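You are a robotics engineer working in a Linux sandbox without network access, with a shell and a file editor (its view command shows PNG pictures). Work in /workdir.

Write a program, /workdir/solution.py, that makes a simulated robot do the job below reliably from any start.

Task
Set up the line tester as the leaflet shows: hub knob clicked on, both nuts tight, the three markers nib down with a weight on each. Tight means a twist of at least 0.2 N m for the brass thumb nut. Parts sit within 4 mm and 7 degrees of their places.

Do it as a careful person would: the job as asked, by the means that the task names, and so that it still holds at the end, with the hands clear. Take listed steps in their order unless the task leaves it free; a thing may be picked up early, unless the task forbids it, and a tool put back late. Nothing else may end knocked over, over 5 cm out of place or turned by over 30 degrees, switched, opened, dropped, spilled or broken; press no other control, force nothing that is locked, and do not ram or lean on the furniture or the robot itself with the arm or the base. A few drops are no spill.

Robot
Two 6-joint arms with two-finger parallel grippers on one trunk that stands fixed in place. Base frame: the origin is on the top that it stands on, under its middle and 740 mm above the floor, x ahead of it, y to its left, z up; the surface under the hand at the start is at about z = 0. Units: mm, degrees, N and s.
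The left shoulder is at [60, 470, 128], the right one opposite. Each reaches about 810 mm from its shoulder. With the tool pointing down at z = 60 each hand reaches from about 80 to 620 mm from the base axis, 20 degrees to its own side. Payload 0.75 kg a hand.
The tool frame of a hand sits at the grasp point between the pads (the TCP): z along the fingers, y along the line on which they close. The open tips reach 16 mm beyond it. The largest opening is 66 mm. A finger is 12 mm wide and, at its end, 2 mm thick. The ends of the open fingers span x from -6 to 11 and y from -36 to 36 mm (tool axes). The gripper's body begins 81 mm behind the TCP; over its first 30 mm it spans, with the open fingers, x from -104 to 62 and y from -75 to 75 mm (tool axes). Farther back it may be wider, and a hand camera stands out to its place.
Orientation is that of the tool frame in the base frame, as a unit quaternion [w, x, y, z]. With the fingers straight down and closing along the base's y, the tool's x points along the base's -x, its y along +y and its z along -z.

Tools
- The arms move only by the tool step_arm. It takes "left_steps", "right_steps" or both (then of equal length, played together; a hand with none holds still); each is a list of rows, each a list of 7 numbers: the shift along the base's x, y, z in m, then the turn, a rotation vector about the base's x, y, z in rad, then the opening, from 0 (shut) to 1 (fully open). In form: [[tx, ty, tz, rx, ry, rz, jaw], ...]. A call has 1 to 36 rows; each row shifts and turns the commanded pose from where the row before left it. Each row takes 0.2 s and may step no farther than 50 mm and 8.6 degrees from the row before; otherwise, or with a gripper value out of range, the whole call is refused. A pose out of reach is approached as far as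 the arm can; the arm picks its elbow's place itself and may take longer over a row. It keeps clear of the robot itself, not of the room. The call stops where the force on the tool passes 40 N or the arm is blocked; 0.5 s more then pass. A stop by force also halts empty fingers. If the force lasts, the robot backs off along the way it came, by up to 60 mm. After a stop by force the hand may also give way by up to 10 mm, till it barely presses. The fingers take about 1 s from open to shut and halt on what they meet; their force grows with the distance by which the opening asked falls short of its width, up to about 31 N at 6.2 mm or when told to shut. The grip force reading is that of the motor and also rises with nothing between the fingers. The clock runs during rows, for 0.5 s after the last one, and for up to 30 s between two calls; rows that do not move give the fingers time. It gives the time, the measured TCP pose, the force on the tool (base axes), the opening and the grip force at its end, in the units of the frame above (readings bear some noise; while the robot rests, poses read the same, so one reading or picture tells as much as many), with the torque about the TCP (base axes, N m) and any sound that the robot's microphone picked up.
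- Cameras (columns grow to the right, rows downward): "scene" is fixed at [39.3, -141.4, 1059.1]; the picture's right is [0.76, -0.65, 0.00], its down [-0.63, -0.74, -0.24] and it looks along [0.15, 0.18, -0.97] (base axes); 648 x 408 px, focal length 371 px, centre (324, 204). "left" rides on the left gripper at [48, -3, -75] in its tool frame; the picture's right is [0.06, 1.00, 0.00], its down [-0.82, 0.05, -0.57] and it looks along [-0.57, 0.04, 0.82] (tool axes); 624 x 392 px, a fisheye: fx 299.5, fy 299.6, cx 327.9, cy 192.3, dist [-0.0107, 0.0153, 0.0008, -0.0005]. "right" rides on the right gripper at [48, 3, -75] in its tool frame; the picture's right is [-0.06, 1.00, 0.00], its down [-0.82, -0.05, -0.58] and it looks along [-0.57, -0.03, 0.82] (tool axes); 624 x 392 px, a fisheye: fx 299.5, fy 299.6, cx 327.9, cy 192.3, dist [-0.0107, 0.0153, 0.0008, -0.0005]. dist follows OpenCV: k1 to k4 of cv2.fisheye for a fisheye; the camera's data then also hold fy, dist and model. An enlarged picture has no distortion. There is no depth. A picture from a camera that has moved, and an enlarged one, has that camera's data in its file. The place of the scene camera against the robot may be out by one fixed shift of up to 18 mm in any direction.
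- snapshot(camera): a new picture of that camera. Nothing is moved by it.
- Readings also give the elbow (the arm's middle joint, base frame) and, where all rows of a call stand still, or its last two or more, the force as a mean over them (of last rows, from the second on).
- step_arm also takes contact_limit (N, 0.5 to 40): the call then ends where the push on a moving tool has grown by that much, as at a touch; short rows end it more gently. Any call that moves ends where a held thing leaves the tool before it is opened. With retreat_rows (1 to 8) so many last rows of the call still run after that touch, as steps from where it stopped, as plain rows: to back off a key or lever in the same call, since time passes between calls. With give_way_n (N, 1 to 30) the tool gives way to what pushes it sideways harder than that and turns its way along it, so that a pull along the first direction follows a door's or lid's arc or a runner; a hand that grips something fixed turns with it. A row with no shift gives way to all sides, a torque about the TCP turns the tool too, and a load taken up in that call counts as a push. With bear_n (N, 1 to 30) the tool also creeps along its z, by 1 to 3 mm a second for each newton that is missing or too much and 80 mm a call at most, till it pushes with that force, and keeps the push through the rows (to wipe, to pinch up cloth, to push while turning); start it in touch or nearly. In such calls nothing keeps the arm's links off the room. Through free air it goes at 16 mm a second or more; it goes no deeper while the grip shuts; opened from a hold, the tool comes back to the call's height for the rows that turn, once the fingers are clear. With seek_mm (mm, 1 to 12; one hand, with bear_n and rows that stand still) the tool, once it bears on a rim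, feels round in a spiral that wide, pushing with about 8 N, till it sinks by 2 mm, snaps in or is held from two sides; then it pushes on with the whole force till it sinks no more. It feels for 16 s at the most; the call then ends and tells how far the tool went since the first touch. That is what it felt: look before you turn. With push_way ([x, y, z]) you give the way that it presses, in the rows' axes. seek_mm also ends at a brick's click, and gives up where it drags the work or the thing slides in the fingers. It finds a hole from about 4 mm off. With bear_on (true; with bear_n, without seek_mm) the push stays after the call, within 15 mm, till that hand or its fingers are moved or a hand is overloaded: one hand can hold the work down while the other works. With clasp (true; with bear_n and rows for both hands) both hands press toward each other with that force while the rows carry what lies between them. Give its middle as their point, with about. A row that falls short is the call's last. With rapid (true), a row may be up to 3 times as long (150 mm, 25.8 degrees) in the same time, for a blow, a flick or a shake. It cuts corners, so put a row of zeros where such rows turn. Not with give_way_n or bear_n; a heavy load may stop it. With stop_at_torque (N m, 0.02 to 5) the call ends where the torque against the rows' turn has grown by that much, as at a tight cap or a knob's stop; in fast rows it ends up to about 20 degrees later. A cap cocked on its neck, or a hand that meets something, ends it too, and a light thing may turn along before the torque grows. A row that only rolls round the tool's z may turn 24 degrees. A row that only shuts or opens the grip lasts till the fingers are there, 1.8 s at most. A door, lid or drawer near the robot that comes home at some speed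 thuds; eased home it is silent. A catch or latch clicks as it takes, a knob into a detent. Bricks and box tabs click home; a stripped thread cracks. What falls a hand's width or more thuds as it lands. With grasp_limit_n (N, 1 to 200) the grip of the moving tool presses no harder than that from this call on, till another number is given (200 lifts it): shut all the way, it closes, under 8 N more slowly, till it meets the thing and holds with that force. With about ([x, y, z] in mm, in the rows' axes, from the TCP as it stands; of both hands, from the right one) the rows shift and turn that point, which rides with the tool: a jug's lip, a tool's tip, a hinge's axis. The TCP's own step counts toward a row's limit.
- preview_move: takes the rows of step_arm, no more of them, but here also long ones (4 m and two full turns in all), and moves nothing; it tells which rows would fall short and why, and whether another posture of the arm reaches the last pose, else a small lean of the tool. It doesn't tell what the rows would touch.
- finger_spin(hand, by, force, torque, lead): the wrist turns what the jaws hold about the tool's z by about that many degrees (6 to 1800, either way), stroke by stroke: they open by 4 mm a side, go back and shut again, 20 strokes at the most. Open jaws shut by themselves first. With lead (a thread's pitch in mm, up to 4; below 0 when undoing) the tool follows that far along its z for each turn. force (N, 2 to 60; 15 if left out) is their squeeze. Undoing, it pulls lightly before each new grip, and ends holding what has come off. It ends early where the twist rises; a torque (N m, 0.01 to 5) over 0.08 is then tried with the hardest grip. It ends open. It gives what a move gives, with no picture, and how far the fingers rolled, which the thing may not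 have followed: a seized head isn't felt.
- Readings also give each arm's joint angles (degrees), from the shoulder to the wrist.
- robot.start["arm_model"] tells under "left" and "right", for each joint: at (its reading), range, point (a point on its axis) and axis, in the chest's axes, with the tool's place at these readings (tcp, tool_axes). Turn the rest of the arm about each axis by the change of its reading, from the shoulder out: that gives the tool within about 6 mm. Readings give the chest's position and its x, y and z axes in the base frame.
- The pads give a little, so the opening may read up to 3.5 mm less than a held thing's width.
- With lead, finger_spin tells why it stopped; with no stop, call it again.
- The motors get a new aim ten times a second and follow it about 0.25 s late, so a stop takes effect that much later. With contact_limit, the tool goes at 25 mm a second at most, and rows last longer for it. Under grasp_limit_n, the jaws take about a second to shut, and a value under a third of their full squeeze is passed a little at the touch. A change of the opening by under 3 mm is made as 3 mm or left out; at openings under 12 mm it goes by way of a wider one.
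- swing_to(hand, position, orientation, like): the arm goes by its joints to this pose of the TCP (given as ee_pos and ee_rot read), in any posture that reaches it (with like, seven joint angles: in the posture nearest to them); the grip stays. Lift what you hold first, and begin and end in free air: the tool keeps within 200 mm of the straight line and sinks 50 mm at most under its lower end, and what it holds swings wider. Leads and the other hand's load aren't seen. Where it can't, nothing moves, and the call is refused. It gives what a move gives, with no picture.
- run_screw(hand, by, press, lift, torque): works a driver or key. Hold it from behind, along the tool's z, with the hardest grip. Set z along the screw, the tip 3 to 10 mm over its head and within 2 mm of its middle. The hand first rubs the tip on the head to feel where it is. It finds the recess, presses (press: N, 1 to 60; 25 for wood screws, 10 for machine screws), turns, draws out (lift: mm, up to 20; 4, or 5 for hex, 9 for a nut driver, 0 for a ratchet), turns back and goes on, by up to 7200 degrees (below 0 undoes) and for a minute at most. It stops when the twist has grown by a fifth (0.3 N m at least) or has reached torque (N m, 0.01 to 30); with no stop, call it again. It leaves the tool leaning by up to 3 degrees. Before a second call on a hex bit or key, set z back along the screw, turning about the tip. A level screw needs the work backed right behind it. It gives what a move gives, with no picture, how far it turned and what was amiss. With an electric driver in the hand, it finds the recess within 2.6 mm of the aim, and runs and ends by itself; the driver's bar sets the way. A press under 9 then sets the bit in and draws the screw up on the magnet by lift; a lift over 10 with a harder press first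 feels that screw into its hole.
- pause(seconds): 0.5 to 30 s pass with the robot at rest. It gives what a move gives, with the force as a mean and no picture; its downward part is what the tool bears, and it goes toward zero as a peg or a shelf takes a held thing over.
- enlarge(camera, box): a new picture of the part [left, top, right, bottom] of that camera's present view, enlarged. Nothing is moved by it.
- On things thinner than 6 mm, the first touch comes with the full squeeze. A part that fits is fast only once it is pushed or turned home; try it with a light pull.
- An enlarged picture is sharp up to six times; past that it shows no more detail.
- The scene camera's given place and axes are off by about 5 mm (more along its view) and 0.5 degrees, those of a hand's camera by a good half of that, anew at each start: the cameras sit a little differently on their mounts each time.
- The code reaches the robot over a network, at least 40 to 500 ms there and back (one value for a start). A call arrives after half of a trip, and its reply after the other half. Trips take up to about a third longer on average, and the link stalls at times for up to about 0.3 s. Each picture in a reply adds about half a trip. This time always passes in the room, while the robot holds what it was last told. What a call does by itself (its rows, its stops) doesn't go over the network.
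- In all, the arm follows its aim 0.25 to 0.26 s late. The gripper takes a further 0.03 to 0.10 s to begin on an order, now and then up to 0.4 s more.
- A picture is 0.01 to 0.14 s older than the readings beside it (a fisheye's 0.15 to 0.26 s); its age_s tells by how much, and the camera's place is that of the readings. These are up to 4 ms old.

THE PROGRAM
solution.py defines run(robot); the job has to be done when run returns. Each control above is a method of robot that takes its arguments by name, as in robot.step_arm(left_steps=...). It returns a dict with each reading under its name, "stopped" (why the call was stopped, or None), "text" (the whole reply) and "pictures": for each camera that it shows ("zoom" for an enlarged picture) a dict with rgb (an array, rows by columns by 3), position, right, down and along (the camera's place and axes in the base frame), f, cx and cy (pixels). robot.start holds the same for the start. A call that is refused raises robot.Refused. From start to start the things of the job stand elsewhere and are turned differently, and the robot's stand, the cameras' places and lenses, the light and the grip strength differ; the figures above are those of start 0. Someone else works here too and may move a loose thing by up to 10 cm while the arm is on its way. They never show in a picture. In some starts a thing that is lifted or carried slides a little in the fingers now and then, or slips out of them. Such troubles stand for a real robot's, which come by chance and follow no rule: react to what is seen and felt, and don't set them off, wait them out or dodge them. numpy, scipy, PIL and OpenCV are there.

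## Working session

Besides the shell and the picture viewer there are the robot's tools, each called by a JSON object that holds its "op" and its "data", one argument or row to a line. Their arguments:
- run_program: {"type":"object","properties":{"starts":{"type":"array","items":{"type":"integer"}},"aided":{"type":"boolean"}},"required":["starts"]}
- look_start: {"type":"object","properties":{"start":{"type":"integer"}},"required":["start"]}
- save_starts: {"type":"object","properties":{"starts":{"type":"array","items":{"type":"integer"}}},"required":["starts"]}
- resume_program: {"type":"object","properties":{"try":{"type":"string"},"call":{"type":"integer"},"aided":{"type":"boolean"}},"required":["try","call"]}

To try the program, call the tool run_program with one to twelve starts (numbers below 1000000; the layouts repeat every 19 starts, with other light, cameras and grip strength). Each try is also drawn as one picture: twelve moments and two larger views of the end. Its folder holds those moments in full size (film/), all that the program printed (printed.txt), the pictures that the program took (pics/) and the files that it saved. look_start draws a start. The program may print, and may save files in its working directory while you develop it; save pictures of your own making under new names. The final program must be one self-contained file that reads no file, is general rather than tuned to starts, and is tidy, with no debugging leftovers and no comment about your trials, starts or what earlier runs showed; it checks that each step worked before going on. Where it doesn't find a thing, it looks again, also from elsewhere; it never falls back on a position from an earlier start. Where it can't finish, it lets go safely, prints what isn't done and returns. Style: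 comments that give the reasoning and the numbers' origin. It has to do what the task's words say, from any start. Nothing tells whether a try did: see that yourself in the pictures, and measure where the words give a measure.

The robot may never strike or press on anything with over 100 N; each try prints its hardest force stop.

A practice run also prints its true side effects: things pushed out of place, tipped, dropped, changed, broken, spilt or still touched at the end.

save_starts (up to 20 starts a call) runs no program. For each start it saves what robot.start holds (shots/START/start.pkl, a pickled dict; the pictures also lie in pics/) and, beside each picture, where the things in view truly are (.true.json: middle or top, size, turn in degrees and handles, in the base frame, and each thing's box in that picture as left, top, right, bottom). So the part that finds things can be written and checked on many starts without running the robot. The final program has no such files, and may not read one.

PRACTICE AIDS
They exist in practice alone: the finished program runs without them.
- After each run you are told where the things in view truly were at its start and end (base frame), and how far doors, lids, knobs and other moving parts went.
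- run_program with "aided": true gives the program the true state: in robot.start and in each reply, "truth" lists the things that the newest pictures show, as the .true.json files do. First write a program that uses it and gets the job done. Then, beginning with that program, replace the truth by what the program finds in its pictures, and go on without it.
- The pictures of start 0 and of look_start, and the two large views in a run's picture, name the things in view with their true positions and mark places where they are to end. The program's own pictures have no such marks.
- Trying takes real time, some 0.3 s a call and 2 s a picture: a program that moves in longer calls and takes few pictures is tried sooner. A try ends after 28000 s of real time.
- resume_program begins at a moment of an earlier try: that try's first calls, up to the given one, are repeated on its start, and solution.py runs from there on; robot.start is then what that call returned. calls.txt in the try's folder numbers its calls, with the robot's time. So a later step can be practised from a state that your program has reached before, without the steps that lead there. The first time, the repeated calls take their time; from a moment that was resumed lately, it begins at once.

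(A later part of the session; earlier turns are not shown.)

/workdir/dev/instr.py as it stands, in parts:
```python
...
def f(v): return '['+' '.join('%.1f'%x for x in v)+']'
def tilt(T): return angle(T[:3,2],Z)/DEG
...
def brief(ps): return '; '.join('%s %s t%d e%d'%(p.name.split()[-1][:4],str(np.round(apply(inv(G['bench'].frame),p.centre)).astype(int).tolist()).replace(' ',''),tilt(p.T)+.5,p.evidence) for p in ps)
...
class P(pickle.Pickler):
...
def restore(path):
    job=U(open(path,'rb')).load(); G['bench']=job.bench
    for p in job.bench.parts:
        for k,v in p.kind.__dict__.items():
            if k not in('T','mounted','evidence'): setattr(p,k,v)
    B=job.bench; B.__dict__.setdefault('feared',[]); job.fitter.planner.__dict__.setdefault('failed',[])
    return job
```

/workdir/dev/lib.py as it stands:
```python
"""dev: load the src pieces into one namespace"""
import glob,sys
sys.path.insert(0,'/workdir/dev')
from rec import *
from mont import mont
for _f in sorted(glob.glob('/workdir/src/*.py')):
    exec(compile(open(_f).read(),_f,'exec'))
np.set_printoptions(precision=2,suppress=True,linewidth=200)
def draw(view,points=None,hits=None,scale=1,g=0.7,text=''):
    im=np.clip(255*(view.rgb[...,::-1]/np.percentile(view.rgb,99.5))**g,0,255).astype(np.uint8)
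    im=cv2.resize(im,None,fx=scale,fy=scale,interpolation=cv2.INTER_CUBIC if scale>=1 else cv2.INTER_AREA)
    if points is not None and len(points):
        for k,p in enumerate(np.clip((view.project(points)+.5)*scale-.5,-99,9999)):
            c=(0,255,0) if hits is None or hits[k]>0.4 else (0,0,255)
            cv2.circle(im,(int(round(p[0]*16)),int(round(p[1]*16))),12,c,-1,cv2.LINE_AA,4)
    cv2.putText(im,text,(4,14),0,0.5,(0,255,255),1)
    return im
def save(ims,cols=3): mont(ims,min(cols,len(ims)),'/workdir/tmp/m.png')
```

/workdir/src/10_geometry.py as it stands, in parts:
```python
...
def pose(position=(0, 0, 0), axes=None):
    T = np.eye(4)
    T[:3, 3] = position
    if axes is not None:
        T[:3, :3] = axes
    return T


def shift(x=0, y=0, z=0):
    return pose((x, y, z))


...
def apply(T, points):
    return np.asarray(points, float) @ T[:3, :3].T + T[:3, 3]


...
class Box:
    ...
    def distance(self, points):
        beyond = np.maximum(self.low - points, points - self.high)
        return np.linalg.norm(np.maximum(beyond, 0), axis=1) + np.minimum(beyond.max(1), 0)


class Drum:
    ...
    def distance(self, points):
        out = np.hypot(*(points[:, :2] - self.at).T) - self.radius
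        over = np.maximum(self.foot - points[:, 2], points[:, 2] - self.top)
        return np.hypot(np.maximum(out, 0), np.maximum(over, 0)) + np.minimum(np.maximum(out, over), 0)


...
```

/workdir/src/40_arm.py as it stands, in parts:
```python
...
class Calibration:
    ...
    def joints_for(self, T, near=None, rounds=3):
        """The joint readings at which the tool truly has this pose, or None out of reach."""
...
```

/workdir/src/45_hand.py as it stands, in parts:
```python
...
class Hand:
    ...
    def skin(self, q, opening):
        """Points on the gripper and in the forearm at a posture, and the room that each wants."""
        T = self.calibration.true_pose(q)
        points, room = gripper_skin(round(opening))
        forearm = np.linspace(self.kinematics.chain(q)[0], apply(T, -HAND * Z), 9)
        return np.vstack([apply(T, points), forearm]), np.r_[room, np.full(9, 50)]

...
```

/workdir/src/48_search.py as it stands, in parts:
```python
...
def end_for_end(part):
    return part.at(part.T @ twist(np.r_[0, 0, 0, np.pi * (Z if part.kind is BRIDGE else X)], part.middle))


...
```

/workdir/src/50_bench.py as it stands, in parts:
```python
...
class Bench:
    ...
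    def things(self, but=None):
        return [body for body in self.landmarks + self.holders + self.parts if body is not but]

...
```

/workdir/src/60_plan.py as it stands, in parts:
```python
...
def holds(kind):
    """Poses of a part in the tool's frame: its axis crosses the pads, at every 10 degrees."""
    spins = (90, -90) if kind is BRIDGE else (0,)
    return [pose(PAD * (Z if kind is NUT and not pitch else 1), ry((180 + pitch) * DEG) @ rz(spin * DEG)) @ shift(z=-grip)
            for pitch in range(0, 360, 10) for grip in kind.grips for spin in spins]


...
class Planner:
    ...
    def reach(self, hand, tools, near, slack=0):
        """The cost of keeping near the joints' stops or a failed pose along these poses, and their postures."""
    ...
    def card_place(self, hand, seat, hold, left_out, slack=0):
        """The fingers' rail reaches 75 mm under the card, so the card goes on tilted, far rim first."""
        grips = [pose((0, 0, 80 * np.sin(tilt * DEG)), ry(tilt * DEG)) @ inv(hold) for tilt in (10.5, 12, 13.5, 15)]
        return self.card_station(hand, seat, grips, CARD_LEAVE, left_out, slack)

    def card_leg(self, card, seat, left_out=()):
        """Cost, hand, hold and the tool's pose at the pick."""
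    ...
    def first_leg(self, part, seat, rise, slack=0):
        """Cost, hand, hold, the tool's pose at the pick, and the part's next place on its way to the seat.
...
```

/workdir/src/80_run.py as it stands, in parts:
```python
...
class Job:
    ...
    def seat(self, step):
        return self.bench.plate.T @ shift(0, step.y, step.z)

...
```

```bash
cd /workdir && grep -m1 PARTS runs/017_start15/trace.txt | tr ';' '\n' | grep nut; sed -n '/STEP 6/,$p' runs/017_start3/trace.txt | grep -v -E "reg|CHECKP|plate|route|found" | head -14 | cut -c1-190; cat > tmp/a.py <<'EOF'
from instr import *
job=restore('runs/017_start9/ck_2.pkl'); B=job.bench; P=job.fitter.planner
card=[p for p in B.parts if p.kind is CARD][0]; seat=job.seat(job.steps[2])
c,hand,hold,tool=P.card_leg(card,seat); c,tool=P.card_place(hand,seat,hold,[card],2); print(c,hand.side,f(apply(inv(B.frame),tool[:3,3])),f(tool[:3,2]*10),f(tool[:3,0]*10),tilt(tool@hold))
q=hand.calibration.joints_for(tool,hand.LEVEL); pts,room=hand.skin(q,2); print(np.round(q/DEG))
for b in B.things(card)+B.furniture:
    d=b.distance(pts); i=d.argmin()
    if d[i]<16: print(getattr(b,'name','?'),f(apply(inv(B.frame),b.centre)),'%.1f'%d[i],f(apply(inv(tool),pts[i])),f(apply(inv(B.frame),pts[i])))
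job=restore('runs/017_start3/ck_5.pkl'); B=job.bench; P=job.fitter.planner
p=[p for p in B.parts if p.kind is SLEEVE and not p.mounted][0]; print(f(p.centre),f(p.T[:3,2]))
hand=B.hands[0]; print(hand.kinematics.shoulder)
for dx in (0,-12,-23,-40):
  T=shift(dx,-8)@p.T; out=[]
  for TT in (T,end_for_end(p.at(T)).T):
    for k,h in enumerate(holds(SLEEVE)):
      for spin in range(0,360,15):
        tool=TT@pose(axes=rz(spin*DEG))@inv(h)
        if tool[2,2]<-.42 and abs(tool[2,1])<.3:
            c,qs=P.reach(hand,(tool,shift(z=35)@tool),hand.REST)
            if qs:
                pts,room=hand.skin(qs[0],30); obs=B.things(p)+B.furniture; g=[(b.distance(pts)-room).min() for b in obs]
                out.append((min(g),int(np.argmin(g))-len(obs),k,180-tilt(tool),np.round(qs[0]/DEG)))
  print(dx,len(out),sorted(out,key=lambda e:-e[0])[:2])
EOF
dev/py tmp/a.py; sed -n 1,75p src/40_arm.py
```

```text
 nut [81,-166,17] t0 e47
 nut [-123,390,13] t38 e66
 268  629  STEP 6 sleeve
 268  630   leg sleeve cost inf
 268  632   leg sleeve cost inf
 268  633   leg sleeve cost 26.0 right alpha 60 tool tilt 33 seat
 271  641    measure 0.78/82 moved [-0.8 -1.3 0.8] sleeve rig[-129.0 -412.4 10.6] t90.2 (err[-0.0 -0.4 0.6] true t90)
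 272  642       appr [-0.1 -0.8 0.3 -0.5 0.1 0.0]
 273  644       glide [0.1 -0.3 3.1 -0.4 -0.3 -0.1] F [-1.3 3.2 19.8]
 274  645       appr [0.6 -0.3 3.2 -0.5 -0.2 0.1]
 275  647       appr [-0.7 0.8 3.0 -0.4 -0.2 -0.2]
 276  648       appr [0.2 0.7 2.8 0.3 -0.5 -0.2]
 277  650       jaw 0 18.5 27.9
 278  652     TEXT step_arm stopped in row 9 (right hand): the held thing left the tool; the commanded pose is now the measured one
 278  652  TROUBLE the right arm stopped: stopped in row 9 (right hand): the held thing left the tool; the commanded pose is now the measured one
 278  652  RECOVER
4.184120700442359 right [-60.6 -52.5 79.9] [7.2 6.5 -2.6] [6.7 -7.4 -0.0] 15.000000000427692
[  75.   27.  115.   46.  -44. -119.]
[213.2 -445.6 9.8] [0.1 -1.0 0.0]
[  60. -470.  128.]
0 288 [(np.float64(-2.424895986024721), -4, 12, 33.43368704659616, array([ 35.,   4., 140., -22.,  67., -52.])), (np.float64(-3.384521558439687), -4, 60, 33.43368704659608, array([ 35.,   3., 140., -23.,  67., 128.]))]
-12 288 [(np.float64(-6.912710113961435), -18, 62, 42.490954371185666, array([ 43.,   8., 140., -26.,  72., 137.])), (np.float64(-8.710980294181866), -2, 65, 51.84151143287809, array([ 46.,  13., 140., -31.,  75., 143.]))]
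-23 288 [(np.float64(-11.374270374723856), -18, 64, 51.84151143287809, array([ 50.,  13., 140., -28.,  76., 145.])), (np.float64(-11.98971404319228), -2, 66, 60.22742305635478, array([ 59.,  18., 141., -34.,  78., 166.]))]
-40 287 [(np.float64(-14.479907994762833), -2, 66, 61.345875373390484, array([ 57.,  20., 140., -28.,  81., 151.])), (np.float64(-18.022433224848612), -2, 64, 51.84151143287809, array([ 53.,  12., 142., -26.,  76., 146.]))]
# ---------------------------------------------------------------------------
# The arm: kinematics, what its readings truly mean, and its moves.
# ---------------------------------------------------------------------------

UPPER_ARM, FOREARM, HAND = np.array([59.55, 0, 300]), 300.0, 199.7  # from robot.start['arm_model']


class Kinematics:
    """Waist, shoulder, elbow, forearm roll, wrist pitch and tool roll, signed as on the right arm."""

    def __init__(self, start, side):
        model = start['arm_model'][side]
        self.shoulder = np.round(np.add(start['chest position'], model['point'][1]))
        self.signs = np.array([1, 0, 0, 1, 0, 1]) * (np.sign(model['axis'][0][2]) - 1) + 1
        self.limits = np.sort(np.delete(model['range'], 2, axis=0) * self.signs[:, None]) * DEG

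    def from_reading(self, degrees):
        return np.delete(degrees, 2) * self.signs * DEG

    def to_reading(self, q):
        return np.insert(q * self.signs / DEG, 2, 0).tolist()

    def chain(self, q, longer=(0, 0)):
        """Elbow, wrist and tool pose."""
        R = rz(q[0]) @ ry(q[1])
        elbow = self.shoulder + R @ (UPPER_ARM + longer[0] * Z)
        R = R @ ry(q[2])
        wrist = elbow + R[:, 2] * (FOREARM + longer[1])
        R = R @ rz(q[3]) @ ry(q[4]) @ rz(q[5])
        return elbow, wrist, pose(wrist + R[:, 2] * HAND, R)

    def forward(self, q):
        return self.chain(q)[2]

    def inverse(self, T, near=None):
        """Joint angles for a tool pose, or None out of reach. The wrist bends down, or as in near."""
        wrist = T[:3, 3] - T[:3, 2] * HAND - self.shoulder
        upper, crook = np.hypot(UPPER_ARM[0], UPPER_ARM[2]), np.arctan2(UPPER_ARM[0], UPPER_ARM[2])
        cosine = (wrist @ wrist - upper ** 2 - FOREARM ** 2) / (2 * upper * FOREARM)
        if abs(cosine) > 1:
            return None
        waist, elbow = np.arctan2(wrist[1], wrist[0]), np.arccos(cosine)
        lean = (np.arctan2(np.hypot(wrist[0], wrist[1]), wrist[2])
                - np.arctan2(FOREARM * np.sin(elbow), upper + FOREARM * cosine))
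        M = (rz(waist) @ ry(lean + elbow)).T @ T[:3, :3]
        q = np.array([waist, lean - crook, elbow + crook, np.arctan2(M[1, 2], M[0, 2]),
                      np.arccos(np.clip(M[2, 2], -1, 1)), np.arctan2(M[2, 1], -M[2, 0])])
        if near is not None and near[4] < 0:
            q = q * [1, 1, 1, 1, -1, 1] + np.pi * np.array([0, 0, 0, 1, 0, 1])
        return q if near is None else near + (q - near + np.pi) % (2 * np.pi) - np.pi

    def room(self, q):
        """Degrees to the nearest joint stop, to a straight elbow or to a straight wrist."""
        if q is None:
            return -99.0
        stops = min((q - self.limits[:, 0]).min(), (self.limits[:, 1] - q).min())
        return min(stops / DEG, (q[2] / DEG - 24) * 0.6, abs(q[4]) / DEG - 14)


class Calibration:
    """Where the tool truly is for a given reading: a Kalman filter fed by the hand's camera.

    The state: six joint offsets, the sag of shoulder, elbow and wrist, two link lengths, the
    arm's place against the tester, the tool's seat on the wrist, and a local rest that is
    forgotten as the arm moves on.
    """

    LOCAL = np.r_[[0.7] * 3, [0.15 * DEG] * 3]
    DOUBT = np.r_[[2.5 * DEG] * 6, [0.7 * DEG] * 3, 3, 3, 12, 12, 2, [1] * 3, [0.4 * DEG] * 3, LOCAL]

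    def __init__(self, kinematics):
        self.kinematics, self.where = kinematics, None
        self.state, self.covariance = np.zeros(len(self.DOUBT)), np.diag(self.DOUBT ** 2)

    def lasting_state(self):
```

```bash
cd /workdir && grep -A12 "STEP 6" runs/015_start3/trace.txt | grep -v -E "reg|plate" | cut -c1-170 | head -9; cat > tmp/a.py <<'EOF'
from instr import *
job=restore('runs/017_start15/ck_8.pkl'); B=job.bench; P=job.fitter.planner
p=[p for p in B.parts if p.kind is NUT and not p.mounted][0]; print(f(p.centre),f(p.T[:3,2]*10),f(apply(p.T,p.corners).min(0)))
hand=B.hands[1]; out=[]
for k,h in enumerate(holds(NUT)):
      for spin in range(0,360,15):
        tool=p.T@pose(axes=rz(spin*DEG))@inv(h)
        if tool[2,2]<-.42 and abs(tool[2,1])<.5:
            c,qs=P.reach(hand,(tool,shift(z=35)@tool),hand.REST)
            if qs:
                pts,room=hand.skin(qs[0],36); obs=B.things(p)+B.furniture+[p]; pts=np.vstack([pts+o*Z for o in (0,14,30)]); room=np.tile(room,3); g=[(b.distance(pts)-room).min() for b in obs]; i=int(np.argmin(g))
                out.append((round(min(g),1),getattr(obs[i],'name',i),k,round(180-tilt(tool)),round(tool[2,1],2)))
print(len(out),*sorted(out,key=lambda e:-e[0])[:8],sep='\n')
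print([ (s,P.first_leg(p,job.seat(job.steps[8]),38,s)[0]) for s in (0,2,4)], P.failed)
EOF
dev/py tmp/a.py
```

```text
 517 1406  STEP 6 sleeve
 517 1408   leg sleeve cost 9.5 right alpha 60 tool tilt 29 seat
 520 1417    measure 0.56/85 moved [-0.2 2.4 0.0] sleeve rig[-128.5 -411.3 10.1] t89.8 (err[0.5 0.7 0.1] true t90)
 521 1419       appr [-0.2 1.3 -0.0 0.3 0.5 0.1]
 522 1420       appr [-0.4 0.5 0.5 0.3 -0.1 -0.1]
 523 1421     TEXT step_arm right hand out of reach, approached as far as the arm can: row 3 (row 3: the arm would meet the robot's body; short by 7.0 mm and 0.0 degrees)
 523 1421  TROUBLE the right arm stopped: out of reach
 523 1421  RECOVER
 524 1423       glide [-2.1 -0.5 -2.6 -0.3 0.1 -0.2] F [-1.0 0.6 -5.5]
[232.8 450.5 12.6] [-1.2 6.0 7.9] [219.3 438.3 1.7]
499
(np.float64(1.8), 'nut', 10, 20, np.float64(0.35))
(np.float64(1.2), 'nut', 13, 22, np.float64(0.35))
(np.float64(1.2), 'nut', 97, 22, np.float64(-0.35))
(np.float64(1.2), 'nut', 100, 20, np.float64(-0.35))
(np.float64(0.7), 'nut', 100, 28, np.float64(-0.46))
(np.float64(0.5), 24, 103, 28, np.float64(-0.46))
(np.float64(0.4), 27, 103, 24, np.float64(-0.35))
(np.float64(0.3), 'nut', 99, 20, np.float64(-0.35))
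[(0, inf), (2, inf), (4, inf)] []
```

```bash
cd /workdir && sed -n '/STEP 1 /,/STEP 3 card/p' runs/017_start9/trace.txt | grep -E "measure|lower|glide|hold" | awk '{$2="";print}' | cut -c1-170 | tail -14; sed -n '183,186p;219,226p' runs/017_start9/calls.txt | cut -c1-100; grep -h -B3 -A1 "jaw 14" runs/01[5-7]*/trace.txt | grep watch | sed 's/.*card rig//' | cut -c1-24 | tr '\n' ' '
```

```text
130  glide [0.5 0.4 1.2 0.0 -0.0 -0.0] F [1.2 2.1 3.1]
131  glide [0.8 0.6 3.1 0.2 -0.1 -0.1] F [2.2 3.1 6.1]
131  lower True [0.8 0.7 0.1] calls 2
133  glide [1.1 -2.0 -8.3 -1.0 0.3 -0.1] F [0.6 1.1 -4.6]
134  measure 0.85/151 moved [-0.1 0.1 -0.4] bearing ring rig[0.7 0.7 24.7] t0.3 (err[0.7 0.7 -0.3] true t0)
142  measure 0.81/128 moved [0.3 0.2 -0.1] turntable rig[42.7 269.9 23.8] t0.0 (err[0.7 -0.1 -0.2] true t0)
144  glide [0.2 -0.3 0.1 0.1 -0.1 0.2] F [1.6 -0.3 4.3]
146  glide [-3.7 0.6 -5.4 0.1 0.6 -0.3] F [1.9 0.8 -9.2]
147  hold 0.93/99 w 15.4 moved [-0.2 0.1 -0.1] [0.1 -0.6 0.0] turntable rig[38.8 270.6 53.6] t0.0 (err[0.8 -0.4 -0.4] true t0)
152  hold 0.86/100 w 15.4 moved [-0.1 0.0 0.0] [0.0 0.1 0.0] turntable rig[-1.2 0.9 74.0] t0.2 (err[-0.2 -0.1 0.0] true t0)
158  glide [0.3 -0.0 3.8 -0.3 -0.0 -0.0] F [0.8 -2.8 3.6]
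158  lower True [0.3 -0.1 0.8] calls 1
160  glide [-0.3 0.7 -2.9 0.5 0.3 -0.2] F [0.6 -0.7 -6.2]
161  measure 0.80/125 moved [-0.2 0.0 -0.4] turntable rig[0.1 -0.1 43.6] t0.1 (err[0.1 -0.1 -0.4] true t0)
183 371.1 s enlarge
184 373.0 s step_arm
185 373.1 s enlarge
186 373.4 s enlarge
219 429.9 s enlarge
220 437.7 s step_arm
221 445.8 s step_arm
222 450.8 s step_arm
223 454.2 s step_arm
224 455.4 s step_arm
225 457.1 s step_arm
226 459.3 s step_arm
[0.5 2.5 58.6] t12.9 (er [0.7 -0.3 60.9] t13.8 (e [-1.2 1.7 58.3] t14.7 (e [0.7 0.2 56.0] t12.9 (er [-0.9 0.1 59.4] t14.9 (e [0.1 -0.5 57.4] t13.6 (e [-0.1 -1.1 56.8] t12.7 ( [-0.4 -0.1 56.1] t13.2 ( [0.4 -0.4 57.9] t14.8 (e [-1.2 1.9 58.3] t14.6 (e [-0.3 -1.8 59.8] t14.9 ( [1.0 0.0 56.3] t12.9 (er [0.7 -0.5 57.3] t13.3 (e 
```

View /workdir/runs/017_start9/film.png

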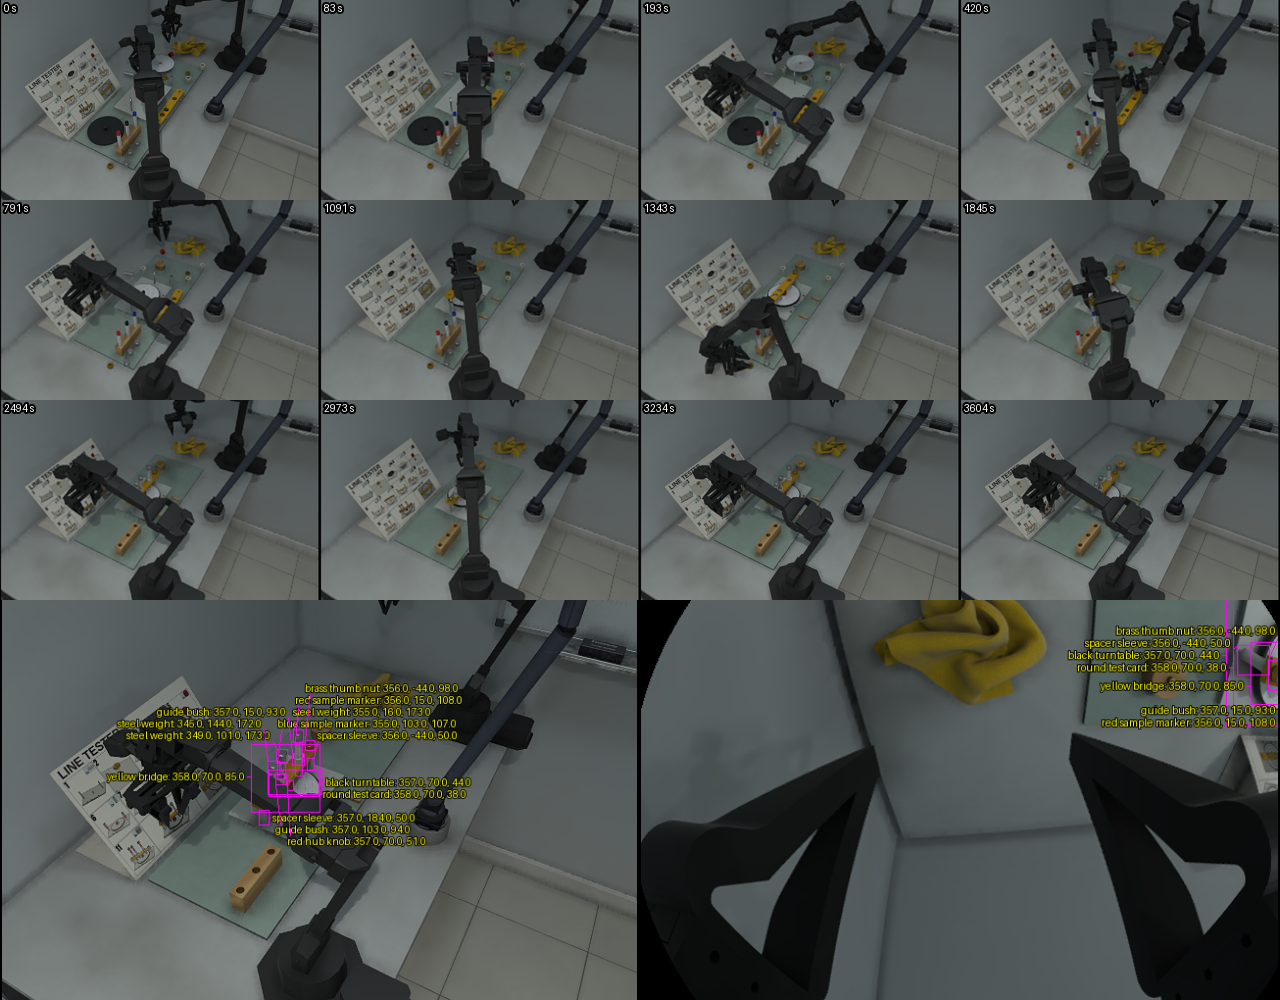

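```bash
cd /workdir && cat > tmp/a.py <<'EOF'
from instr import *
import cv2
a=cv2.imread('runs/017_start9/film.png')[30:140,1090:1230]
cv2.imwrite('tmp/m.png',cv2.resize(a,None,fx=5,fy=5,interpolation=cv2.INTER_CUBIC))
job=restore('runs/017_start9/ck_2.pkl'); B=job.bench; P=job.fitter.planner
card=[p for p in B.parts if p.kind is CARD][0]; seat=job.seat(job.steps[2])
c,hand,hold,tool=P.card_leg(card,seat); c,tool=P.card_place(hand,seat,hold,[card],2)
q=hand.calibration.joints_for(tool,hand.LEVEL); pts,room=hand.skin(q,2)
for b in B.things(card)+B.furniture:
    d=b.distance(pts); i=d.argmin()
    if d[i]<45: print(getattr(b,'name','?'),f(apply(inv(B.frame),b.centre)),'%.1f'%d[i],f(apply(inv(tool),pts[i])),f(apply(inv(B.frame),pts[i])))
print(brief(B.parts))
EOF
dev/py tmp/a.py
```

```text
? [-20.0 0.0 4.5] 19.2 [-20.0 75.0 -80.0] [-145.8 -102.3 28.2]
? [-0.2 -1.5 58.5] 25.2 [20.0 75.0 -80.0] [-119.1 -132.0 28.2]
? [-150.0 0.0 14.0] 26.9 [-20.0 75.0 -80.0] [-145.8 -102.3 28.2]
turntable [-0.2 -1.5 43.2] 31.3 [1.6 13.2 -4.4] [-65.2 -58.8 68.3]
sleeve [-73.9 -166.9 38.0] 21.1 [63.0 13.0 -70.0] [-71.2 -146.8 85.5]
? [-54.2 -65.6 -100.0] 28.2 [-20.0 75.0 -80.0] [-145.8 -102.3 28.2]
turn [0,-2,43] t0 e92; card [50,-270,40] t0 e91; brid [-150,108,25] t0 e54; bush [117,-188,23] t0 e85; bush [-145,-232,23] t0 e79; mark [-91,334,82] t1 e69; mark [-91,275,82] t1 e67; nut [-118,-288,17] t0 e56; ring [0,-2,25] t0 e55; mark [-91,215,82] t1 e51; bush [-169,-377,23] t0 e48; nut [-85,410,8] t180 e47; slee [-74,-167,38] t0 e40; weig [-128,266,19] t0 e35; weig [-128,320,19] t0 e35; weig [-144,374,19] t0 e34; knob [52,-410,14] t90 e76; slee [177,-128,10] t89 e77
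```

View /workdir/tmp/m.png

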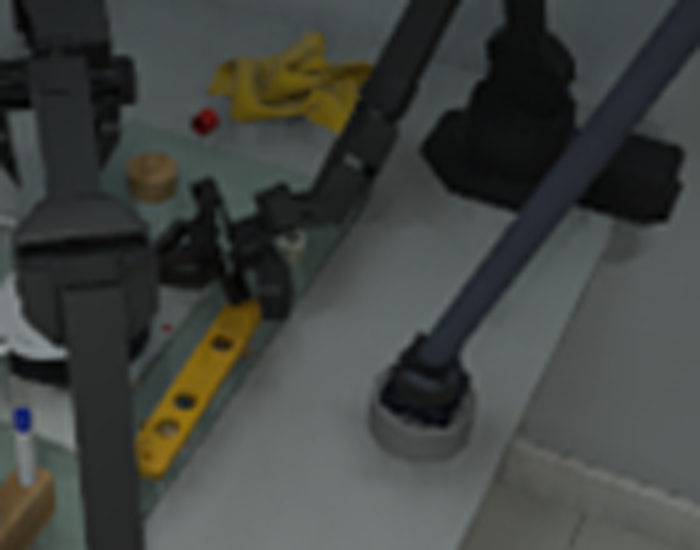

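```bash
cd /workdir && cat src/48_search.py src/20_vision.py
```

```text
# ---------------------------------------------------------------------------
# Finding parts: every kind is tried in every stance on every 3 mm of the bench, in all pictures
# at once; the best places are then fitted.
# ---------------------------------------------------------------------------

CELL = 3


@functools.lru_cache(None)
def outlines(kind):
    """48 edge points and tangents all round a part, seen from 0, 10, ... 180 degrees off its axis."""
    table = np.zeros((19, 2, 48, 3))
    for k in range(19):
        axes = ry(k * 10 * DEG * (kind is not BRIDGE))
        points, tangents = kind.edges(kind.middle + 500 * axes[:, 2], 0.003)
        down, right, _ = ((points - kind.middle) @ axes).T
        order = np.argsort(np.arctan2(down + right, down - right))
        boldness = np.cumsum(np.linalg.norm(tangents[order], axis=1))
        pick = order[np.searchsorted(boldness, (np.arange(48) + 0.5) / 48 * boldness[-1])]
        table[k] = points[pick] - kind.middle, tangents[pick]
    return table


def resting(kind, tilt, heading, point=(0, 0, 0)):
    """The pose of a part that rests with its middle over a point of a level surface."""
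    T = pose(axes=rz(heading) @ ry(tilt)) @ pose(-kind.middle)
    return pose(point - apply(T, kind.corners)[:, 2].min() * Z) @ T


def stance_scores(view, parts, cells, shown):
    """How well each of the parts, moved from the origin to each cell, fits the picture's edges."""
    scale = view.f / np.median((cells[shown] - view.eye) @ view.T[:3, 2])
    maps = edge_maps(view, max(2, 0.8 * CELL * scale))
    # Print and folds have edges everywhere, so only what stands out from its surroundings counts.
    maps -= cv2.GaussianBlur(maps.mean(0), (0, 0), 8 * scale)
    maps = np.pad(maps * 100, ((0, 0), (250, 250), (250, 250))).astype(np.int8)
    strides = np.array([1, maps.shape[2]])
    own, centres = np.array([part.T[:3, :3].T for part in parts]), np.array([part.centre for part in parts])
    tables = np.array([outlines(part.kind) for part in parts])
    turned = np.array([part.kind is not BRIDGE for part in parts])[:, None, None]
    scores = np.zeros((*shown.shape, len(parts)), np.float32)
    for i, j in itertools.product(range(0, shown.shape[0], 12), range(0, shown.shape[1], 12)):
        tile = np.s_[i:i + 12, j:j + 12]  # within these 36 mm a part looks the same
        spots = cells[tile][shown[tile]]
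        if len(spots):
            middle = spots.mean(0)
            sight = unit(view.eye - middle - centres)
            across = unit(np.cross(own[:, 2], sight))
            axes = np.where(turned, np.stack([np.cross(across, own[:, 2]), across, own[:, 2]], 1), own)
            off_axis = np.round(np.arccos((sight * own[:, 2]).sum(1)) / (10 * DEG)).astype(int)
            edges = tables[np.arange(len(parts)), off_axis] @ axes[:, None]
            pixels, normals = view.normals(edges[:, 0] + centres[:, None] + middle, edges[:, 1])
            offsets = np.round(pixels - view.project(middle + centres)[:, None]).astype(int) @ strides
            offsets += direction(normals) * maps[0].size
            starts = (np.round(view.project(spots[:, None] + centres)).astype(int) + 250) @ strides
            sides = maps.take(offsets.T[:, None] + starts, mode='clip').reshape(4, 12, *starts.shape).sum(1, np.int16)
            # The roots favour a part that shows on all four sides over one long edge that fits well.
            scores[tile][shown[tile]] = np.sqrt(np.maximum(sides, 0)).mean(0) ** 2 / 1200
    return scores


def likely_parts(views, parts, cells, shown, apart):
    """The best few places for each kind and tilt among parts, each with the views that show it."""
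    scores = sum(stance_scores(view, parts, cells, mask) for view, mask in zip(views, shown) if mask.any())
    scores /= np.sum(shown, axis=0)[..., None] + 0.5
    groups = [(part.kind, round(part.T[2, 2], 2)) for part in parts]
    for group in dict.fromkeys(groups):
        index = np.flatnonzero([each == group for each in groups])
        best = scores[..., index].max(2)
        peaks = np.argwhere((best == ndimage.maximum_filter(best, 2 * apart // CELL + 1)) & (best > 0.1))
        left = 1 + 3 * group[0].count
        for i, j in sorted(peaks, key=lambda peak: -best[tuple(peak)])[:60]:
            seen_in = [view for view, mask in zip(views, shown) if mask[i, j]]
            part = parts[index[scores[i, j, index].argmax()]]
            part = part.at(pose(cells[i, j]) @ part.T)
            if has_colour(part, seen_in):
                yield part, seen_in
                left -= 1
            if not left:
                break


def end_for_end(part):
    return part.at(part.T @ twist(np.r_[0, 0, 0, np.pi * (Z if part.kind is BRIDGE else X)], part.middle))


def look_alikes(part):
    """The turns of a part that have much the same outline: a lying weight's is nearly a square."""
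    count = 1 if abs(part.T[2, 2]) > 0.3 and part.kind is not BRIDGE else 4 if part.kind in (WEIGHT, KNOB, BUSH) else 2
    return [part.at(twist(np.r_[0, 0, 0, 2 * np.pi * k / count * Z], part.centre) @ part.T) for k in range(count)]


def has_colour(part, views):
    corners = part.solids[0].hulls[0]
    points = apply(part.T, 0.7 * corners + 0.3 * corners.mean(0))
    votes = [view.colour(points) for view in views if view.shows(points).mean() > 0.8]
    if part.kind in MARKERS.values():  # glare can turn any cap grey, but nothing turns the black one red or blue
        votes = [vote for vote in votes if vote in ('red', 'blue')] or votes
    return bool(votes) and 2 * votes.count(part.colour) >= len(votes)


def fit_part(part, views, others, moves, blur, slack=0.4):
    """Moves a part onto its edges in the pictures. Its outline changes as it turns, hence twice."""
    for width in (blur, min(blur, 5 * slack)):
        sights = [(view, *visible_edges(view, [part], others, spacing=5, margin=0.7)) for view in views]
        fit = Fit(sights, moves, part.centre, width, slack * (len(views) > 1))
        part.T = fit.motion @ part.T
    return fit


def refit(part, view, others, moves):
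    """Fits a part in one close-up: from where it is believed to be, else from the best of many starts."""
    believed, about = part.T, part.centre
    points, tangents = visible_edges(view, [part], others, spacing=12)
    fits = [(0, fit_part(part, [view], others, moves, 3), part.T)]
    if fits[0][1].share < 0.8 and len(points):
        # Half of the starts only shift the part, since that is the likelier error.
        amounts = np.random.default_rng(0).normal(size=(3000, len(moves)))
        amounts[::2, 3:] = 0
        motions, surprise = amounts @ moves, 0.004 * (amounts ** 2).sum(1)
        moved = points + motions[:, None, :3] + np.cross(motions[:, None, 3:], points - about)
        scores = edge_scores(view, edge_maps(view, 4), view.project(moved), view.normals(points, tangents)[1])
        for k in np.argsort(surprise - np.average(scores, 1, np.linalg.norm(tangents, axis=1)))[:4]:
            part.T = twist(motions[k], about) @ believed
            fits.append((0.02 + surprise[k], fit_part(part, [view], others, moves, 3), part.T))
    _, fit, part.T = max(fits, key=lambda entry: entry[1].share - entry[0])
    return fit


def leeway(part, mm):
    """How a resting part may differ from where it is believed to be."""
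    axis = part.T[:3, 2]
    if abs(axis[2]) < 0.05:
        turns = [8 * Z, 0.5 * np.cross(axis, Z)]
    elif abs(axis[2]) < 0.997:
        turns = [*(7 * part.T[:3, :2].T)]
    else:
        turns = [*(part.T[:3, :2].T * (1.5 if part.kind in MARKERS.values() else 0.2))]
    return freedom([mm * X, mm * Y, 1.3 * Z], np.array(turns + [2 * Z] * (part.kind is BRIDGE)) * DEG)

# ---------------------------------------------------------------------------
# Seeing: the known shapes are laid over the edges in a picture.
# ---------------------------------------------------------------------------

class View:
    """An enlarged (undistorted) picture and the pose of the camera that took it."""

    def __init__(self, picture):
        self.rgb = np.ascontiguousarray(picture['rgb'])
        # The square root evens out the contrast of dark and bright things.
        roots = np.float32(np.sqrt(np.arange(256) / max(np.percentile(self.rgb[::3, ::3], 70), 10)) * 100)
        self.tone = cv2.GaussianBlur(roots[self.rgb], (0, 0), 0.6)
        axes = np.c_[picture['right'], picture['down'], picture['along']]
        self.T = pose(picture['position'], rot(rotvec(axes)))
        self.f = picture['f']
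        self.centre = np.array([picture['cx'], picture['cy']]) - 0.5
        self.size = np.array(self.rgb.shape[1::-1])
        self.grain = max(0.12, float(np.median(np.abs(self.tone[:, 2:] - self.tone[:, :-2]))) / 2)
        self.screens = []  # parts of the robot that are in this picture
        self.explained = np.zeros(self.rgb.shape[:2], np.uint8)  # pixels that a search leaves aside

    @property
    def eye(self):
        return self.T[:3, 3]

    def project(self, points):
        local = (points - self.eye) @ self.T[:3, :3]
        return self.f * local[..., :2] / np.maximum(local[..., 2:], 1e-3) + self.centre

    def ray(self, pixels):
        flat = (np.asarray(pixels, float) - self.centre) / self.f
        return unit(np.concatenate([flat, np.ones_like(flat[..., :1])], -1) @ self.T[:3, :3].T)

    def inside(self, pixels, border=3):
        return np.all((pixels > border) & (pixels < self.size - 1 - border), axis=-1)

    def shows(self, points, others=(), margin=0.0, border=3):
        """Which points are in the picture, and not behind the robot or other things."""
        shown = self.inside(self.project(points), border)
        for body in [*self.screens, *others]:
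            index = np.flatnonzero(shown)
            rays, middle = unit(points[index] - self.eye), body.centre - self.eye
            index = index[np.linalg.norm(np.cross(rays, middle), axis=1) < body.size + margin]
            if len(index):
                shown[index] = ~body.hides(points[index], self.eye, margin)
        return shown

    def explain(self, bodies):
        """Sets aside the outlines of known things, so that a search does not take them for a part's."""
        self.explained[:] = 0
        for body in [*self.screens, *bodies]:
            for hull in (solid.hulls[0] for solid in body.solids):
                for corners in (apply(body.T, hull), apply(body.T, hull[hull[:, 2] == hull[:, 2].max()])):
                    depth = (corners - self.eye) @ self.T[:3, 2]
                    if depth.min() > 5:
                        outline = cv2.convexHull(self.project(corners).round().astype(np.int32))
                        cv2.polylines(self.explained, [outline], True, 1, int(min(2 * self.f / depth.mean(), 12)) + 1)

    def normals(self, points, tangents):
        pixels = self.project(points)
        along = unit(self.project(points + 0.1 * tangents) - pixels)
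        return pixels, along[..., ::-1] * [1, -1]

    def colour(self, points):
        """The name of the colour at these points. The bench is near grey, which takes out the cast."""
        neutral = np.median(self.rgb[::4, ::4], axis=(0, 1))
        red, green, blue = np.median(sample(self.rgb, self.project(points)[None])[0], axis=0) / neutral + 0.05
        if red > 1.7 * green:
            return 'red'
        return 'yellow' if red > 1.5 * blue else 'blue' if blue > 1.5 * red else 'grey'

    def contrast(self, pixels, normals, reach):
        """Strength of the colour step across each edge, at each pixel up to reach from it."""
        across = np.arange(-reach - 1, reach + 2)[None, :, None] * normals[:, None]
        along = (normals[:, ::-1] * [1, -1])[:, None]
        tone = sum(sample(self.tone, pixels[:, None] + across + k * along) for k in (-2, -1, 0, 1, 2)) / 5
        return np.sqrt(np.mean((tone[:, 2:] - tone[:, :-2]) ** 2, axis=2)) / 2

    def edges_near(self, pixels, normals, reach):
        """Offsets (pixels) of the steps across each edge, and how sure each is (0 to 1)."""
        step = self.contrast(pixels, normals, reach + 3)
        before, here, after = step[:, 2:-4], step[:, 3:-3], step[:, 4:-2]
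        peak = (here > before) & (here >= after)
        offset = np.arange(-reach, reach + 1) + np.clip(
            0.5 * (after - before) / (2 * here - before - after + 1e-6), -0.5, 0.5)
        # A true edge is sharp; shadows and shading fall off over more than three pixels.
        sharp = np.maximum(here - 0.8 * np.minimum(step[:, :-6], step[:, 6:]) - self.grain, 0)
        peak &= sample(self.explained, pixels[:, None] + offset[..., None] * normals[:, None]) == 0
        return offset, peak * sharp ** 2 / (sharp ** 2 + (0.35 + self.grain) ** 2)


def sample(image, pixels):
    pixels = np.clip(pixels, -9, 9999).astype(np.float32)
    return cv2.remap(image, pixels[..., 0], pixels[..., 1], cv2.INTER_LINEAR, borderMode=cv2.BORDER_REPLICATE)


def visible_edges(view, bodies, others=(), spacing=7, margin=0.0):
    points, tangents = [np.zeros((0, 3))], [np.zeros((0, 3))]
    for body in bodies:
        p, t = body.edges(view.eye, spacing / view.f)
        shown = view.shows(p, [b for b in (*bodies, *others) if b is not body], margin)
        points.append(p[shown])
        tangents.append(t[shown])
    points, tangents = np.vstack(points), np.vstack(tangents)
    new = view.explained[tuple(view.project(points).round().astype(int).T[::-1])] == 0
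    return points[new], tangents[new]


class Fit:
    """The rigid motion that lays edges onto pictures.

    sights: (view, points, tangents) for each picture. freedom: one row (shift, turn about the
    point) for each way in which they may move, as long as the expected error. slack: the mm by
    which the pictures may disagree among themselves. Every step near an edge draws on it,
    weighted by a bell whose width shrinks from blur to one pixel.
    """

    def __init__(self, sights, freedom, about, blur=4.0, slack=0.0):
        self.sights = [sight for sight in sights if len(sight[1])]
        self.freedom, self.about, self.slack = np.array(freedom, float).reshape(-1, 6), about, slack
        ways = len(self.freedom)
        boldness = np.concatenate([np.linalg.norm(tangents, axis=1) for _, _, tangents in sights] + [[]])
        self.amount, self.motion, self.hits = np.zeros(ways + 2 * len(self.sights)), np.eye(4), 0 * boldness
        information = prior = np.eye(len(self.amount))
        while self.sights:
            rates, offsets, sure = self.measure(int(2.5 * blur) + 2)
            change = np.zeros(len(self.amount))
            for _ in range(4):
                miss = offsets - (rates @ change)[:, None]
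                pull = sure * np.exp(-0.5 * (miss / blur) ** 2)
                # Neighbouring points err alike, so each counts as good to 1.5 bell widths only.
                pull *= (boldness / (pull.sum(1) + 0.15) / (1.5 * blur) ** 2)[:, None]
                information = (rates.T * pull.sum(1)) @ rates + prior
                change += np.linalg.solve(information, rates.T @ (pull * miss).sum(1) - self.amount - change)
            self.amount += change
            self.motion = twist(self.amount[:ways] @ self.freedom, about)
            if blur <= 0.8:
                self.hits = boldness * (sure * np.exp(-0.5 * (miss / 1.1) ** 4)).max(1)
                break
            blur = max(0.8, blur * 0.62)
        self.count = boldness.sum()
        self.share = self.hits.sum() / max(self.count, 1)
        self.evidence = self.hits.sum() - 0.45 * (boldness ** 1.5).sum()  # edges found, against edges missed
        self.spread = self.freedom.T @ np.linalg.inv(information)[:ways, :ways] @ self.freedom

    def measure(self, reach):
        """How fast each edge point moves across its edge with each amount, and the steps near it."""
        rates, offsets, sure = [], [], []
        for k, (view, points, tangents) in enumerate(self.sights):
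            moved = apply(self.motion, points)
            pixels, normals = view.normals(moved, tangents @ self.motion[:3, :3].T)
            local = (moved - view.eye) @ view.T[:3, :3]
            depth = np.maximum(local[:, 2:], 5)
            lean = (normals * local[:, :2]).sum(1, keepdims=True) / depth
            gain = (np.c_[normals, -lean] * view.f / depth) @ view.T[:3, :3].T
            nudge = np.eye(len(self.amount))[len(self.freedom) + 2 * k:][:2] * self.slack * view.f / depth.mean()
            rates.append(normals @ nudge)
            rates[-1][:, :len(self.freedom)] = (
                np.c_[gain, np.cross(moved - apply(self.motion, self.about), gain)] @ self.freedom.T)
            found = view.edges_near(pixels + nudge @ self.amount, normals, reach)
            offsets.append(found[0])
            sure.append(found[1] * view.inside(pixels)[:, None])
        return np.vstack(rates), np.vstack(offsets), np.vstack(sure)


def freedom(shifts=(), turns=()):
    return np.array([np.r_[s, 0, 0, 0] for s in shifts] + [np.r_[0, 0, 0, t] for t in turns], float)


def any_way(mm, degrees):
    return freedom(np.eye(3) * mm, np.eye(3) * degrees * DEG)


def edge_maps(view, width):
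    """For eight directions, how near each pixel is to an edge across that direction."""
    dx, dy = (cv2.Sobel(view.tone, cv2.CV_32F, *order) / 8 for order in ((1, 0), (0, 1)))
    xx, xy, yy = (cv2.GaussianBlur(m.mean(2), (0, 0), 0.7) for m in (dx * dx, dx * dy, dy * dy))
    step = np.sqrt(np.hypot(xx - yy, 2 * xy))
    sharp = cv2.morphologyEx(step, cv2.MORPH_TOPHAT, np.ones((7, 7), np.uint8))
    sharp *= step > 0.6 * cv2.dilate(step, np.ones((3, 3), np.uint8))  # a strong edge is no wider than a weak one
    sure = sharp ** 2 / (sharp ** 2 + (0.25 + view.grain) ** 2)
    sure[view.explained > 0] = 0
    twice = np.arctan2(2 * xy, xx - yy)
    maps = []
    for k in range(8):
        one = (sure * np.maximum(np.cos(twice - k * np.pi / 4), 0) ** 4).astype(np.float32)
        one = cv2.dilate(one, np.ones((2 * int(width / 2) + 1,) * 2, np.uint8))
        maps.append(cv2.GaussianBlur(one, (0, 0), max(0.4, width / 2)))
    return np.array(maps)


def direction(normals):
    return np.round(np.arctan2(normals[..., 1], normals[..., 0]) * 8 / np.pi).astype(int) % 8


def edge_scores(view, maps, pixels, normals):
    """How well edges at these pixels agree with the picture; 0 outside of it."""
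    spot = np.round(np.clip(pixels, 0, view.size - 1)).astype(int)
    return maps[direction(normals), spot[..., 1], spot[..., 0]] * view.inside(pixels)


def search_turn(view, points, tangents, degrees, keep=4):
    """Turns of the scene about the camera, up to so many degrees, under which its edges fit best."""
    step = max(4.0 / view.f, degrees * DEG / 12)
    maps = edge_maps(view, step * view.f * 1.3)
    pick = np.linspace(0, len(points) - 1, min(len(points), 250)).astype(int)
    sight, normals = points[pick] - view.eye, view.normals(points[pick], tangents[pick])[1]
    fine, coarse = (np.arange(-int(degrees * DEG / s), int(degrees * DEG / s) + 1) * s for s in (step, 1.5 * step))
    grid = np.stack(np.meshgrid(coarse, fine, fine, indexing='ij'), -1)[..., ::-1]
    grid = grid @ align(Z, unit(sight).mean(0)).T
    score = np.zeros(grid.shape[:3])
    for k, layer in enumerate(grid):
        turned = sight @ Rotation.from_rotvec(layer.reshape(-1, 3)).as_matrix().transpose(0, 2, 1)
        score[k] = edge_scores(view, maps, view.project(turned + view.eye), normals).mean(1).reshape(score.shape[1:])
    peaks = np.argwhere(score == ndimage.maximum_filter(score, 3))
    peaks = sorted(map(tuple, peaks), key=lambda index: -score[index])[:keep]
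    return [twist(np.r_[0, 0, 0, grid[index]], view.eye) for index in peaks]
```

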